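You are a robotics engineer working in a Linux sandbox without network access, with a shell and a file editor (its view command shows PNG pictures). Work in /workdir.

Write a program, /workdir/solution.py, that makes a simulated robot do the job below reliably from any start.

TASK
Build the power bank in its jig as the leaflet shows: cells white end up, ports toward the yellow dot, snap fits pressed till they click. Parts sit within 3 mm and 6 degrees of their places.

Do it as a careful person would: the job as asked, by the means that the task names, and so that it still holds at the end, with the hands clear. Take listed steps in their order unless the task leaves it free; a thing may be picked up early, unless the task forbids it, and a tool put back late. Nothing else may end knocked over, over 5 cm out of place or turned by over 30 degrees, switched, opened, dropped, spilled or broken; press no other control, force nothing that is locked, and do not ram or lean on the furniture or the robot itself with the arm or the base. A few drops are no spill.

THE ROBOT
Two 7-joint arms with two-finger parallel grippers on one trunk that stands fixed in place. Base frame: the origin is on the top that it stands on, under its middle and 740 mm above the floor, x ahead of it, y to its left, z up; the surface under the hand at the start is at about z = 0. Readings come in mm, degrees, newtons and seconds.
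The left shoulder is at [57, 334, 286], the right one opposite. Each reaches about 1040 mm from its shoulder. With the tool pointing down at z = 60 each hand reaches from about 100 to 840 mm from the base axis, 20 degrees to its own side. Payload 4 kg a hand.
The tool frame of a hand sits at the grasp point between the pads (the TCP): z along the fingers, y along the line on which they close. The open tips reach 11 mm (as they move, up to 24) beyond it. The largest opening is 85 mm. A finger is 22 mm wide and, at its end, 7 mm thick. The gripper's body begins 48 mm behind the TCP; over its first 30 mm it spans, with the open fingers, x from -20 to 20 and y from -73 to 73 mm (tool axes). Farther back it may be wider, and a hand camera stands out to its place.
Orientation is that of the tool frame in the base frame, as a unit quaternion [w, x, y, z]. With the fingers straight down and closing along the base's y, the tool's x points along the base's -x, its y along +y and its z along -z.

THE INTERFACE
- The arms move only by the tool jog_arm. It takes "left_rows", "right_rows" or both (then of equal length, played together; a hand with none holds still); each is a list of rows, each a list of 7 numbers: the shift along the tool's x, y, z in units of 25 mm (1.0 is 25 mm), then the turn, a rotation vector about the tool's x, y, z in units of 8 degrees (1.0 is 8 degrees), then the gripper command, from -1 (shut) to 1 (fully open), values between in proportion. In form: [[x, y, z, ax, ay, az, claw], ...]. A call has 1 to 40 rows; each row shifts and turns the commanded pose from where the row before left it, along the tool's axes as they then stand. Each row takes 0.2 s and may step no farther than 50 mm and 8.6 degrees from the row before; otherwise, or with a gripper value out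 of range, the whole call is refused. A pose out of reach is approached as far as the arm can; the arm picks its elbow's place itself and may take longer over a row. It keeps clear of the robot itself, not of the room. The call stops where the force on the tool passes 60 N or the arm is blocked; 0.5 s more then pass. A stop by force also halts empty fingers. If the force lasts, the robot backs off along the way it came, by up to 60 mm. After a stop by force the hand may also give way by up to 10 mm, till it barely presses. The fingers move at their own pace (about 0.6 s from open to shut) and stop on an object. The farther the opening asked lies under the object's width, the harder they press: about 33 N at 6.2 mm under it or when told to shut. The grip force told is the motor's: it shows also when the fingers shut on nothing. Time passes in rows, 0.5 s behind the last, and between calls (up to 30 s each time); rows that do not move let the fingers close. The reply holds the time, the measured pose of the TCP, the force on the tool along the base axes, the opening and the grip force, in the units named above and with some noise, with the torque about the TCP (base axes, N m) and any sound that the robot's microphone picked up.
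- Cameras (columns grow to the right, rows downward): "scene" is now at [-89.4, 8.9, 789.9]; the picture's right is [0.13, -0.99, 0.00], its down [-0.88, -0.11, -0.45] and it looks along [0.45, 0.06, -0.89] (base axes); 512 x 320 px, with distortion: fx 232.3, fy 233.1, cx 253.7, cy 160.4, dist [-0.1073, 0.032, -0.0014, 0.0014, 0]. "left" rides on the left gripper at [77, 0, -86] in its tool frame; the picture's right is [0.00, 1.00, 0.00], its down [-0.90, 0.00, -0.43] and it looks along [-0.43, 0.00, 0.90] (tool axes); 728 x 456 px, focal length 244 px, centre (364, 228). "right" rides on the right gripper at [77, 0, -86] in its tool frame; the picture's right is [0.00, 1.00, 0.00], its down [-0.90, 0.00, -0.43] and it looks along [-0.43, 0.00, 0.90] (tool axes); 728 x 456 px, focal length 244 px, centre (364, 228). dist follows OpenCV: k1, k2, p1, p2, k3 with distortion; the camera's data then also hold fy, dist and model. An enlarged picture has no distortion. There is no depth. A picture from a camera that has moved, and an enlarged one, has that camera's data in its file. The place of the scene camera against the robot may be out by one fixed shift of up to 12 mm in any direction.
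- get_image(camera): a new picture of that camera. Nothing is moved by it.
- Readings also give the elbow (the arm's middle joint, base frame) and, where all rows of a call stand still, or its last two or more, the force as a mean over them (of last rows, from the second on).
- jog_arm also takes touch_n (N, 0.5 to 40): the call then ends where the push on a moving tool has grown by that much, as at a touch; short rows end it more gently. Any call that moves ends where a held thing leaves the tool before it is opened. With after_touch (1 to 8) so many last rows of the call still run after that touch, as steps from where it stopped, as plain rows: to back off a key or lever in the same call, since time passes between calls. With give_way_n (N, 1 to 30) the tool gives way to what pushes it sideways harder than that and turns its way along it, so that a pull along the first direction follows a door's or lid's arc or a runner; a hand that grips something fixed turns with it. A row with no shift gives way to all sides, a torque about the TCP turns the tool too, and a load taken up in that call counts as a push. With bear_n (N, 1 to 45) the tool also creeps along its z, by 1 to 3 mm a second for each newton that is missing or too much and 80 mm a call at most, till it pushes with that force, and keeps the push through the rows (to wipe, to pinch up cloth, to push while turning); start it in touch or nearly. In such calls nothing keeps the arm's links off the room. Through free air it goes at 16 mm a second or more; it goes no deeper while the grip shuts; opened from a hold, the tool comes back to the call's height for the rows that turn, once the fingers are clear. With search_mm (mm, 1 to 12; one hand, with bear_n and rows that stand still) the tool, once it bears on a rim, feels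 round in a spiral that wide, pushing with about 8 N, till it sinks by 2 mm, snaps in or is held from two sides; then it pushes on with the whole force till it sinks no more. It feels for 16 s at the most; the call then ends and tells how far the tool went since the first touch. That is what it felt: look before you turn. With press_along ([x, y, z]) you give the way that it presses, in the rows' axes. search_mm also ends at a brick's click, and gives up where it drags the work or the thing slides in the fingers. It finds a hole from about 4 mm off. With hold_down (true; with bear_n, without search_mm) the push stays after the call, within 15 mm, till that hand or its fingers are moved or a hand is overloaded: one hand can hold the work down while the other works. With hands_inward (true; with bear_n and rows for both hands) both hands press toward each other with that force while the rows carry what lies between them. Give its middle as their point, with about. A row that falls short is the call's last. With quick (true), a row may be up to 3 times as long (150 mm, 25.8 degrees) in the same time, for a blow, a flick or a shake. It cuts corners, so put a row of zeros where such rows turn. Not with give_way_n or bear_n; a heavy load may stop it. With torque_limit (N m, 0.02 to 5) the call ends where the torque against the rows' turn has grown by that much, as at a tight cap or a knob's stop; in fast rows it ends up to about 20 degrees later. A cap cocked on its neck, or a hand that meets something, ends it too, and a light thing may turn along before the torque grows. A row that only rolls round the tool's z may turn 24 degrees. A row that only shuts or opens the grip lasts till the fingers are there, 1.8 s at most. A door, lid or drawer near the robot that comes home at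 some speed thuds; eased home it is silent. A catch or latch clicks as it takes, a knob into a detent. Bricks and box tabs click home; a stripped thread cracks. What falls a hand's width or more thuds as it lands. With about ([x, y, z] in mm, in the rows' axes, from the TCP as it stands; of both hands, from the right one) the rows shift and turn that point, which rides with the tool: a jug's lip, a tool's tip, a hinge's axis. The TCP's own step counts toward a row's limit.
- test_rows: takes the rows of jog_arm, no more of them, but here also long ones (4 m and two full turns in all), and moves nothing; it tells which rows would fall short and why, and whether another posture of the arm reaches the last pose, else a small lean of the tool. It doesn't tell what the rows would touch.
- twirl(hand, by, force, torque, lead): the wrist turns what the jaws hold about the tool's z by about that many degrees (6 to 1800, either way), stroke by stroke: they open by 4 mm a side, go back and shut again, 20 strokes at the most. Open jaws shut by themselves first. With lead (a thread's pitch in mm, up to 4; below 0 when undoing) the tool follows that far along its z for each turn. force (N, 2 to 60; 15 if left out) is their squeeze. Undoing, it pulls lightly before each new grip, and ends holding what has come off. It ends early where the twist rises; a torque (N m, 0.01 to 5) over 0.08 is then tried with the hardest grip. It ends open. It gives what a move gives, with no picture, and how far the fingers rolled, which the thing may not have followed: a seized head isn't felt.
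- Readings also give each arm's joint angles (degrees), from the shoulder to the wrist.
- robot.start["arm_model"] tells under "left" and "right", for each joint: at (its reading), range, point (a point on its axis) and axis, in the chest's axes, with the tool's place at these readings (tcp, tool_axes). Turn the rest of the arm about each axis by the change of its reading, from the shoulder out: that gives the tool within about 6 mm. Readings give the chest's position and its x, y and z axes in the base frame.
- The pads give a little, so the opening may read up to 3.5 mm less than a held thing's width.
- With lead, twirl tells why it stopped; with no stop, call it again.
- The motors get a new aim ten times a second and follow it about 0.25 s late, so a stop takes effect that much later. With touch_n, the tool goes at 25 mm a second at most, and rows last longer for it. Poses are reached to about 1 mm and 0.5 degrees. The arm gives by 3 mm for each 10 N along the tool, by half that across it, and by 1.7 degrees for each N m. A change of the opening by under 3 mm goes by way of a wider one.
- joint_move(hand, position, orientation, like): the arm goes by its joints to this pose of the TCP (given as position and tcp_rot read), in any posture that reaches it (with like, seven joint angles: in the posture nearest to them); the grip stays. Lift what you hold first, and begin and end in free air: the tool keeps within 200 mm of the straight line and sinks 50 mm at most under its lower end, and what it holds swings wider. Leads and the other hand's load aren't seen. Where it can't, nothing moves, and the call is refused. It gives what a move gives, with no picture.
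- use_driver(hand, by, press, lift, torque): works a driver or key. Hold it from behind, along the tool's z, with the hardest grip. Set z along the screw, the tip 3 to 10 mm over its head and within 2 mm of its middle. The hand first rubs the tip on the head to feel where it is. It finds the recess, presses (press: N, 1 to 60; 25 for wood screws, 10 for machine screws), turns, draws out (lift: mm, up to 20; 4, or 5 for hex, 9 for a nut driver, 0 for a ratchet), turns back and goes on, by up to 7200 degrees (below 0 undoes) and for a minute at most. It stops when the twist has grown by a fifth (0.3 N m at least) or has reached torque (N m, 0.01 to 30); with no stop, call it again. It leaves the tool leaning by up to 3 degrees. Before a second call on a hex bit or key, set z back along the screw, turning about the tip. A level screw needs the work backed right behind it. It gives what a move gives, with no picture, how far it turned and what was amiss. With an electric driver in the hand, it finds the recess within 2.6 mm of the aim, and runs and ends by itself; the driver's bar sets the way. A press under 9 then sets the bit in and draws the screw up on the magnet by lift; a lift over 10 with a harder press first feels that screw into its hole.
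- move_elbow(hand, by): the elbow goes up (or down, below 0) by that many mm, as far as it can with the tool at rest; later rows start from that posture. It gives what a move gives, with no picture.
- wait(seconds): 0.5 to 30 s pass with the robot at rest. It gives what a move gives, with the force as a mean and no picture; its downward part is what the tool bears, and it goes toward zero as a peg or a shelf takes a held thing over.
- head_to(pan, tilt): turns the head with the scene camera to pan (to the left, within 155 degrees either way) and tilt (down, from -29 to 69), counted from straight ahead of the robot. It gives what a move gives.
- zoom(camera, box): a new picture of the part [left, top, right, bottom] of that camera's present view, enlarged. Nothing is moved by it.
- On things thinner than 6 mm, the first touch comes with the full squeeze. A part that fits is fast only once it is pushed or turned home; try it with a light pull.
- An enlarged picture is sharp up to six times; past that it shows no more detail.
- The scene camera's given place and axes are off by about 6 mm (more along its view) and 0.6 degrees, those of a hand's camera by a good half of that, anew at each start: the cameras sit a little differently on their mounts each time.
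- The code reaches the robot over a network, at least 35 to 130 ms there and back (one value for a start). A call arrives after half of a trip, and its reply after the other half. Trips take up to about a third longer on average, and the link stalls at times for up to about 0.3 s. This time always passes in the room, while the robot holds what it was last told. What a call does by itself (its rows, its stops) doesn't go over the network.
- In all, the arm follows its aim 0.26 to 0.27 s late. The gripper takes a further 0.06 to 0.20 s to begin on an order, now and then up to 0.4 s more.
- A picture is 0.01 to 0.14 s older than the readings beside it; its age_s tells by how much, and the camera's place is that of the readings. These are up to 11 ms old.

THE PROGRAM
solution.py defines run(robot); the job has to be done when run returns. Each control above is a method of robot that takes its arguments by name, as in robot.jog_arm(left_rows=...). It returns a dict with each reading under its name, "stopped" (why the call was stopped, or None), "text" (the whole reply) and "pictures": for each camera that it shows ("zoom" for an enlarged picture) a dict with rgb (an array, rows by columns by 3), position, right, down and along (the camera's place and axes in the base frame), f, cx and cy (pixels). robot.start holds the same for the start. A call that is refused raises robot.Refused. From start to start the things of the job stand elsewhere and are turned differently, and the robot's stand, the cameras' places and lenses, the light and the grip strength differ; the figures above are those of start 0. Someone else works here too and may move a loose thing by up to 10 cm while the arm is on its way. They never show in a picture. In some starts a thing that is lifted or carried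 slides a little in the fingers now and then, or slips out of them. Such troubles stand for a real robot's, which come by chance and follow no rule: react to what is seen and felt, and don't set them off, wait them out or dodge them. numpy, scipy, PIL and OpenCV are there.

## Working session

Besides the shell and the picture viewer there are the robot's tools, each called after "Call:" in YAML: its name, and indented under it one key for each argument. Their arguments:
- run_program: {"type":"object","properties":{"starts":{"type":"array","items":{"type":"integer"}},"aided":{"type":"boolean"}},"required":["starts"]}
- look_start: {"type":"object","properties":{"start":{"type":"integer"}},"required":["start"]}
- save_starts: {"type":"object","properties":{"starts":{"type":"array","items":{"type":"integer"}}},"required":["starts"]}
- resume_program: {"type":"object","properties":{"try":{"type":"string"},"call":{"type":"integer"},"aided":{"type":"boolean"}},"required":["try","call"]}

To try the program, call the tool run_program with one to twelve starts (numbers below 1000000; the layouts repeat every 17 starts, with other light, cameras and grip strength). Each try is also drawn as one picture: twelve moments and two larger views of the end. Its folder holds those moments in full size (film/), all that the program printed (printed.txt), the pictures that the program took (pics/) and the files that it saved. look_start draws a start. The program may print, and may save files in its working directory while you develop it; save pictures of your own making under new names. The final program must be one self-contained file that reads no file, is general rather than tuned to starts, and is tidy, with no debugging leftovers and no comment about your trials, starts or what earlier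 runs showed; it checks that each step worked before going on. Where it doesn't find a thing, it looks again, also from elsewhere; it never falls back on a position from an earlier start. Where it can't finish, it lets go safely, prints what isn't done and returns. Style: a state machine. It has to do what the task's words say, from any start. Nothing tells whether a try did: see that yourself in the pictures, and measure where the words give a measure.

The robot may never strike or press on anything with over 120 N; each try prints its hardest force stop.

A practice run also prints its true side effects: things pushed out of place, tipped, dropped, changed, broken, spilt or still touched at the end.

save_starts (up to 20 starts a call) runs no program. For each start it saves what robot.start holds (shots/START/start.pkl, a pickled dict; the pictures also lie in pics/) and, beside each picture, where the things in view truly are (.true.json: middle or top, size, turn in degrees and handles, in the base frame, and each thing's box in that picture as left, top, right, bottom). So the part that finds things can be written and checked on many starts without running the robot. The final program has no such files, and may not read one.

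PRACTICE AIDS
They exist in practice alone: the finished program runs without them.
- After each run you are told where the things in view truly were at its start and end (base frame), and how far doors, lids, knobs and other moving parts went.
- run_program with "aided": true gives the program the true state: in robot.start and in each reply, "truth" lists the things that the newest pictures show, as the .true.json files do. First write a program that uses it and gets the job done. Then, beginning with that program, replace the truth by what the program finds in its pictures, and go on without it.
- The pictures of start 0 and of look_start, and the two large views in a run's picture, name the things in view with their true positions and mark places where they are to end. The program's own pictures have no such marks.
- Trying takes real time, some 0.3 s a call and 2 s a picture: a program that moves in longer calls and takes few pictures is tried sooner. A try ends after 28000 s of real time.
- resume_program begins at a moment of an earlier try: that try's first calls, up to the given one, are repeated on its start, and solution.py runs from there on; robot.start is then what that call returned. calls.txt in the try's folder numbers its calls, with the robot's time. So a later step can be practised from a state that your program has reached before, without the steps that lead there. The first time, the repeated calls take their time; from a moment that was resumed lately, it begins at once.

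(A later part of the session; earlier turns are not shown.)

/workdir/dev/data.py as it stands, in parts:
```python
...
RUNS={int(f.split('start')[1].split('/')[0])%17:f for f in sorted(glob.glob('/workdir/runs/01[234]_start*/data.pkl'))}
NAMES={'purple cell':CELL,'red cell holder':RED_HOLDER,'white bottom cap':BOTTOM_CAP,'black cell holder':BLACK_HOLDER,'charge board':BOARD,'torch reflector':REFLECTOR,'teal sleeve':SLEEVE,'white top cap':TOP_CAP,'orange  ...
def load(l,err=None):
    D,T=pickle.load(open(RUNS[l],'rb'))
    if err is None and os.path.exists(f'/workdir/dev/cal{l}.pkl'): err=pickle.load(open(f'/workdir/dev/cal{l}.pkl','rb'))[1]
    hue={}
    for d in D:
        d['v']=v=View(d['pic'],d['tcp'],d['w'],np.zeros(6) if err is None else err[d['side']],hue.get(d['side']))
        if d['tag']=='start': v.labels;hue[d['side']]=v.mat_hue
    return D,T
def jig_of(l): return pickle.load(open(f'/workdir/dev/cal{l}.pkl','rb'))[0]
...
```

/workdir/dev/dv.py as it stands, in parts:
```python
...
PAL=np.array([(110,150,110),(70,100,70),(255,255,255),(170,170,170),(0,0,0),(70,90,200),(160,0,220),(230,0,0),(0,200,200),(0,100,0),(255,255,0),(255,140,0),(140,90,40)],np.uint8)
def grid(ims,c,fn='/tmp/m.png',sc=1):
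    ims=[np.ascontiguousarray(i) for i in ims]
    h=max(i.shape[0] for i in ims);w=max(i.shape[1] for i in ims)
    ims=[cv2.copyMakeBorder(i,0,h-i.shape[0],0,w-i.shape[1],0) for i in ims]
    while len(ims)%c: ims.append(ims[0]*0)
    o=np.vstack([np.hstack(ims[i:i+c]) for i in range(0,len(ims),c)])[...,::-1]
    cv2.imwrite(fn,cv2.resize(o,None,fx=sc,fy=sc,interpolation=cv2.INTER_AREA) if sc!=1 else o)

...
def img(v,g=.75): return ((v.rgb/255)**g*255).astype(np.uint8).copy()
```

View /tmp/m.png

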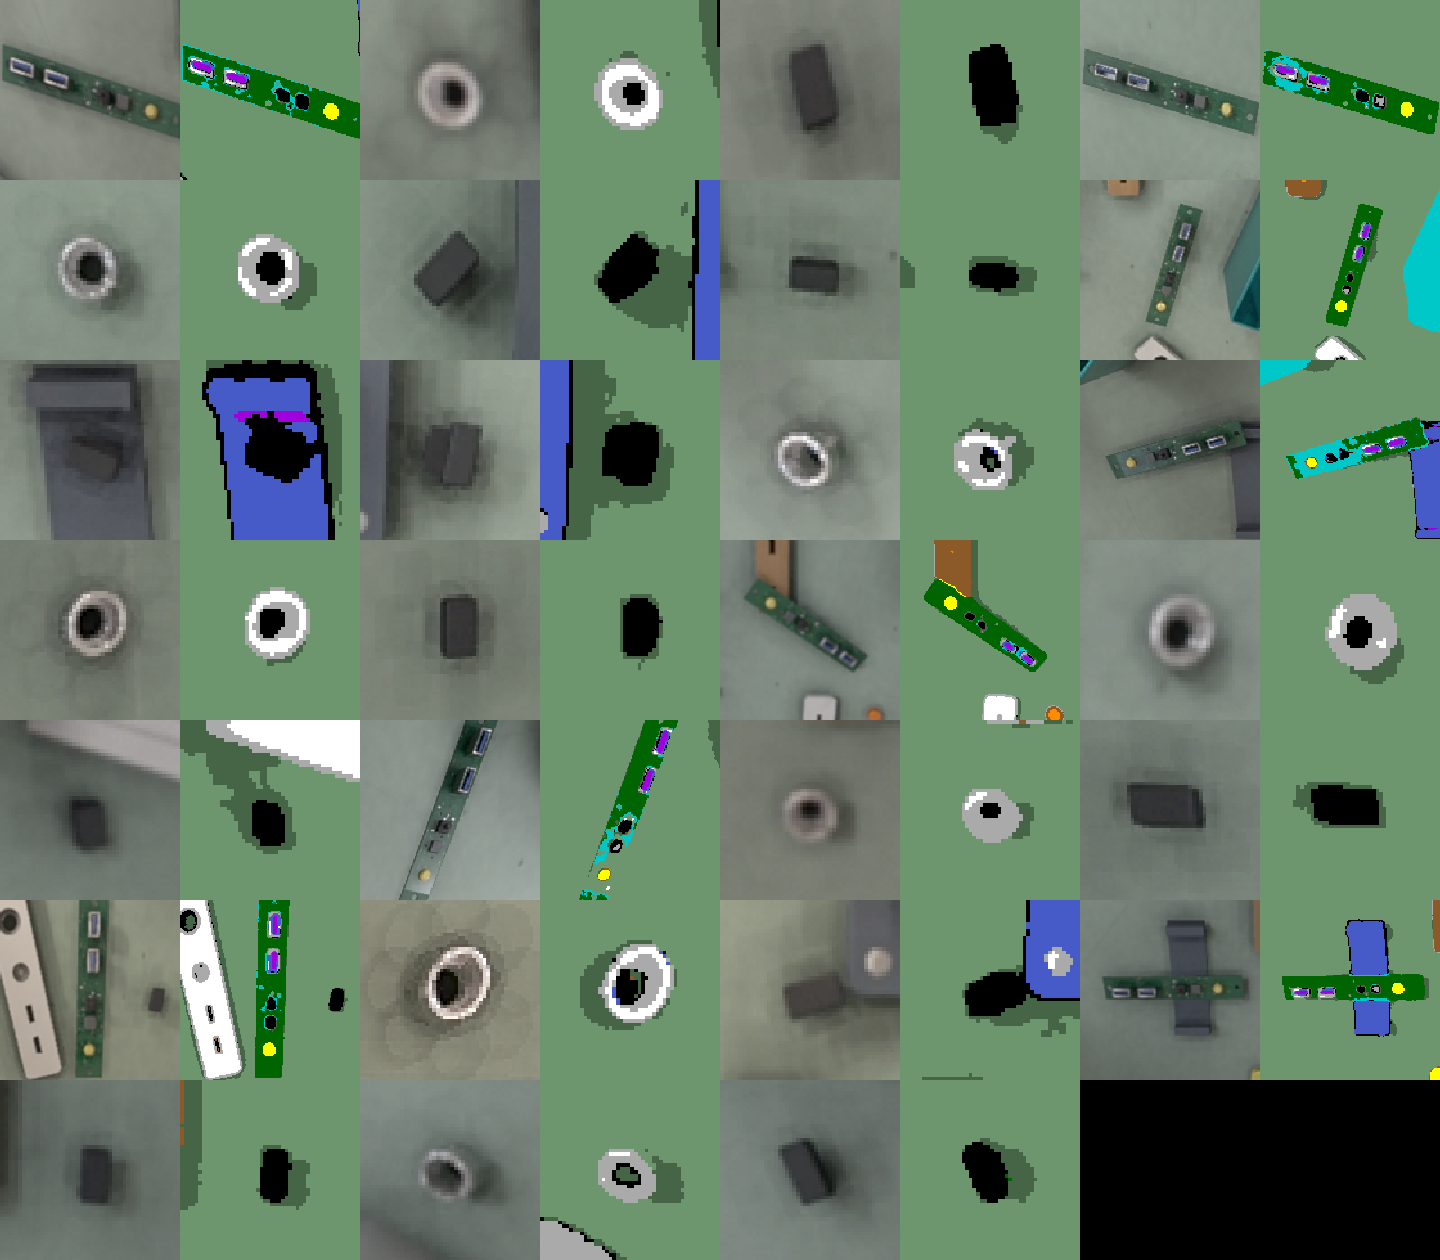

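```bash
cd /workdir && grep -E "==|touch|eased|TEXT" runs/015_start23/printed.txt | cut -c1-150 | head -60; cat > dev/u.py <<'E'
from data import *
for l in sorted(RUNS):
    D,TR=load(l);J=jig_of(l)
    P=np.array([t['centre'] for t in TR if t['name'] in NAMES])
    d=P[:,:2]-J[:2,3]
    print(l,J[:2,3].round(),'x',P[:,0].min(),P[:,0].max(),'dx max',d[:,0].max().round(),'dy',d[:,1].min().round(),d[:,1].max().round(),'r',np.linalg.norm(d,axis=1).max().round(),[(t['name'][-7:],t['foot_top_z'],t['tilt']) for t in TR if t['name'] in NAMES and (t['tilt']>1 or t['foot_top_z'][0]>0.5) and 'cell' not in t['name']], {t['name'] for t in TR if t['name'] not in NAMES})
E
python3 dev/u.py; ls shots/12 shots/12/* | head -20
```

```text
== bottom cap 0.0 left 180 clear 4.6 t 64.4
    touch True [0.49 0.07 4.1 ] [ 0.   -0.   -0.02] aim z 4.0 F [-1.1  2.6  0.1] [0.03 0.05 0.04]
   TEXT heard: snap
    eased [ 0.06 -0.23  0.2 ] [-0.   -0.16 -0.02] aim z -0.1 F [1.5 1.9 0.9] [-0.03  0.04  0.01]
== black cell holder 0.0 right 180 clear 45.9 t 153.0
   TEXT heard: snap
    touch True [0.73 0.07 1.5 ] [-0.08 -0.08 -0.08] aim z 1.5 F [ 2.3 -0.6 -2.4] [0.   0.01 0.02]
    eased [ 0.68 -0.08  1.4 ] [-0.32  0.   -0.16] aim z 1.1 F [ 0.5 -0.8 -2.3] [ 0.01 -0.07 -0.01]
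== cell -51.0 right 300 clear 15.2 t 203.8
    touch True [-0.41 -0.26  1.2 ] [-0.08  0.14 -0.09] aim z 1.2 F [-0.4 -0.5  0.1] [-0.01  0.   -0.02]
    eased [-0.37 -0.12  1.2 ] [-0.08  0.14 -0.09] aim z 0.8 F [-0.1 -0.1  0. ] [ 0.   -0.02  0.03]
== cell -30.599999999999998 right 300 clear 34.8 t 267.2
    touch True [-0.69 -0.09  0.7 ] [0.25 0.05 0.07] aim z 0.7 F [ 1.8 -1.3  0.1] [ 0.14 -0.01  0.  ]
    eased [-0.69 -0.3   0.7 ] [ 0.08 -0.14  0.07] aim z 0.3 F [ 0.4 -2.  -0.6] [ 0.07 -0.13  0.  ]
== cell -10.2 right 60 clear 65.4 t 330.1
    touch True [ 0.11 -0.52  1.  ] [-0.    0.    0.07] aim z 1.0 F [ 0.3 -0.2  0.3] [ 0.03 -0.04 -0.01]
    eased [ 0.11 -0.51  1.  ] [-0.14  0.08  0.07] aim z 0.7 F [ 1.2 -0.5  2.7] [ 0.06 -0.04  0.03]
== cell 10.2 left 240 clear 58.0 t 398.8
    touch True [0.41 0.08 1.2 ] [-0.14  0.08 -0.25] aim z 1.2 F [-0.1  0.3  0.6] [0.01 0.01 0.02]
    eased [0.2  0.52 1.1 ] [ 0.14 -0.08 -0.25] aim z 0.8 F [-1.6  1.   2.5] [-0.11 -0.02 -0.01]
== cell 30.599999999999998 left 270 clear 99.0 t 463.8
    touch True [0.2  0.22 5.91] [ 0.49  0.16 -0.09] aim z 5.5 F [-2.5 -0.4 -1.6] [-0.13 -0.08 -0.02]
    eased [-0.2   0.13  1.21] [ 0.41  0.24 -0.09] aim z 0.8 F [-1.9 -1.4  0.4] [-0.1  -0.07 -0.01]
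== cell 51.0 left 330 clear 38.0 t 538.4
    touch True [-0.19  0.11  1.31] [0.05 0.25 0.24] aim z 1.3 F [ 0.3  1.2 -0.2] [-0.02  0.    0.03]
    eased [-0.31  0.08  1.21] [-0.01  0.47  0.24] aim z 0.7 F [-4.2  -1.39  2.3 ] [-0.1  -0.07 -0.03]
== red cell holder 0.0 right 180 clear 99.0 t 609.2
    touch True [ 0.3  -0.14  0.9 ] [-0.   -0.   -0.18] aim z 0.9 F [ 0.1 -0.4 -0.3] [-0.01 -0.02 -0.02]
    eased [ 0.7  -0.24  1.1 ] [-0.   -0.   -0.18] aim z 0.8 F [-0.9  1.   0.3] [-0.03  0.04  0.01]
== charge board 0.0 right 180 clear 10.7 t 675.3
   TEXT heard: snap
    touch True [-0.69  0.03  1.7 ] [-0.   -0.   -0.09] aim z 1.5 F [ 0.6 -0.2 -0.5] [ 0.02 -0.01  0.05]
    eased [-0.61 -0.47  1.32] [-0.   -0.16 -0.09] aim z 0.5 F [1.1 0.5 3.6] [ 0.08  0.02 -0.03]
== torch reflector -40.0 left 60 clear 99.0 t 747.0
   TEXT heard: snap
    touch True [0.3  0.07 1.2 ] [0.08 0.14 0.24] aim z 1.1 F [-0.6 -0.4  0.6] [-0.06 -0.01  0.  ]
    eased [-0.32  0.2   1.2 ] [0.08 0.14 0.24] aim z 0.1 F [-1.1 -0.5  0.1] [-0.04 -0.03 -0.01]
== sleeve 0.0 right 0 clear 103.3 t 812.6
   TEXT heard: snap
    touch True [-0.05 -0.41  2.2 ] [-0.08  0.08 -0.04] aim z 2.2 F [ 1.8  0.1 -3.3] [ 0.13  0.02 -0.01]
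    eased [-0.1  -0.31  2.2 ] [-0.08 -0.08  0.04] aim z 1.9 F [-0.2 -0.1 -2.5] [ 0.02  0.01 -0.02]
== top cap 0.0 right 180 clear 99.0 t 881.1
    touch True [0.09 0.55 3.3 ] [ 0.    0.16 -0.17] aim z 3.2 F [-0.8 -0.7  0.4] [ 0.02  0.01 -0.02]
   TEXT heard: snap
    eased [0.19 0.44 2.1 ] [-0.24 -0.24 -0.17] aim z 1.8 F [ 3.6  -0.61  0.6 ] [ 0.14 -0.04  0.  ]
   TEXT heard: pop
== torch lens -40.0 right 180 clear 71.5 t 954.1
    touch True [ 0.36 -0.71  2.8 ] [ 0.16 -0.   -0.01] aim z 2.3 F [-0.2  0.1  1.3] [0.   0.02 0.04]
    eased [ 0.66 -0.41  2.9 ] [ 0.16 -0.   -0.01] aim z 1.4 F [-0.1  0.4  0.5] [ 0.03  0.07 -0.02]
== button -8.0 right 330 clear 10.4 t 1012.7
   TEXT heard: snap
    touch True [0.44 0.1  2.01] [-0.08 -0.14 -0.25] aim z 2.0 F [ 0.3 -1.   0.1] [-0.01  0.02  0.01]
    eased [-0.11  0.51  1.5 ] [ 0.14 -0.08 -0.25] aim z 1.1 F [0.8 0.6 4.1] [0.03 0.   0.04]
== dust stopper 42.0 right 180 clear 2.3 t 1075.0
    touch True [ 0.04 -0.52  1.6 ] [ 0.08 -0.08 -0.25] aim z 1.6 F [ 0.2 -0.1  1.8] [0.   0.   0.02]
   TEXT heard: snap
    eased [ 0.78 -0.27  1.5 ] [-0.   -0.16 -0.25] aim z 1.0 F [-0.2 -0.3  4.3] [-0.01  0.    0.02]
== dust stopper 20.0 right 180 clear 2.3 t 1135.1
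    touch True [0.72 0.05 1.51] [ 0.16 -0.   -0.25] aim z 1.5 F [ 0.   0.4 -0.3] [ 0.01  0.02 -0.01]
    eased [ 0.92 -0.05  1.51] [ 0.16 -0.   -0.25] aim z 1.1 F [-0.  -0.3  1.1] [-0.04  0.02  0.04]
0 [380.  30.] x 138.0 523.0 dx max 143.0 dy -390.0 411.0 r 435.0 [] set()
1 [380.  30.] x 149.0 552.0 dx max 172.0 dy -405.0 371.0 r 405.0 [] set()
2 [330.  80.] x 68.0 505.0 dx max 175.0 dy -385.0 344.0 r 385.0 [('stopper', [3.0, 17.0], 0), ('stopper', [0.0, 9.0], 90)] set()
3 [380. 130.] x 109.0 578.0 dx max 198.0 dy -357.0 330.0 r 385.0 [('e board', [0.0, 27.0], 6)] set()
4 [380. -70.] x 243.0 561.0 dx max 181.0 dy -331.0 408.0 r 409.0 [('e board', [0.0, 31.0], 8)] set()
5 [380.  30.] x 108.0 526.0 dx max 146.0 dy -359.0 333.0 r 360.0 [] set()
6 [380. -70.] x 170.0 612.0 dx max 232.0 dy -362.0 335.0 r 407.0 [] set()
7 [380. -70.] x 107.0 466.0 dx max 86.0 dy -310.0 360.0 r 364.0 [('e board', [0.0, 19.0], 3)] {'power bank leaflet', 'green phone board', 'jaw block'}
8 [380. -20.] x 125.0 558.0 dx max 178.0 dy -339.0 366.0 r 407.0 [] set()
9 [380. 230.] x 146.0 520.0 dx max 140.0 dy -408.0 372.0 r 418.0 [] set()
10 [ 380. -170.] x 162.0 523.0 dx max 143.0 dy -364.0 415.0 r 420.0 [] set()
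11 [ 380. -170.] x 170.0 585.0 dx max 205.0 dy -367.0 396.0 r 396.0 [] set()
13 [380. 130.] x 142.0 544.0 dx max 164.0 dy -417.0 424.0 r 455.0 [('e board', [10.0, 23.0], 0)] set()
14 [ 380. -120.] x 153.0 581.0 dx max 201.0 dy -411.0 313.0 r 411.0 [('e board', [0.0, 26.0], 6)] set()
15 [380.  30.] x 98.0 654.0 dx max 274.0 dy -343.0 378.0 r 396.0 [('e board', [10.0, 23.0], 0)] set()
16 [380.  30.] x 98.0 511.0 dx max 131.0 dy -431.0 310.0 r 432.0 [('e board', [10.0, 23.0], 0)] {'power bank leaflet', 'jaw block'}
shots/12/start.pkl

shots/12:
pics
start.pkl

shots/12/pics:
000_left.json
000_left.png
000_left.true.json
000_right.json
000_right.png
000_right.true.json
000_scene.json
000_scene.png
000_scene.true.json
```

```bash
cd /workdir && cat > dev/v.py <<'E'
from data import *
ims=[]
for l in [int(a) for a in sys.argv[1:]]:
    D,TR=load(l);J=jig_of(l);V=[d['v'] for d in D if d['tag']=='survey']
    for v in V: ims+= [img(v),PAL[v.labels]]
grid(ims,4,sc=.55)
E
python3 dev/v.py 0 11
```

```text
(no output)
```

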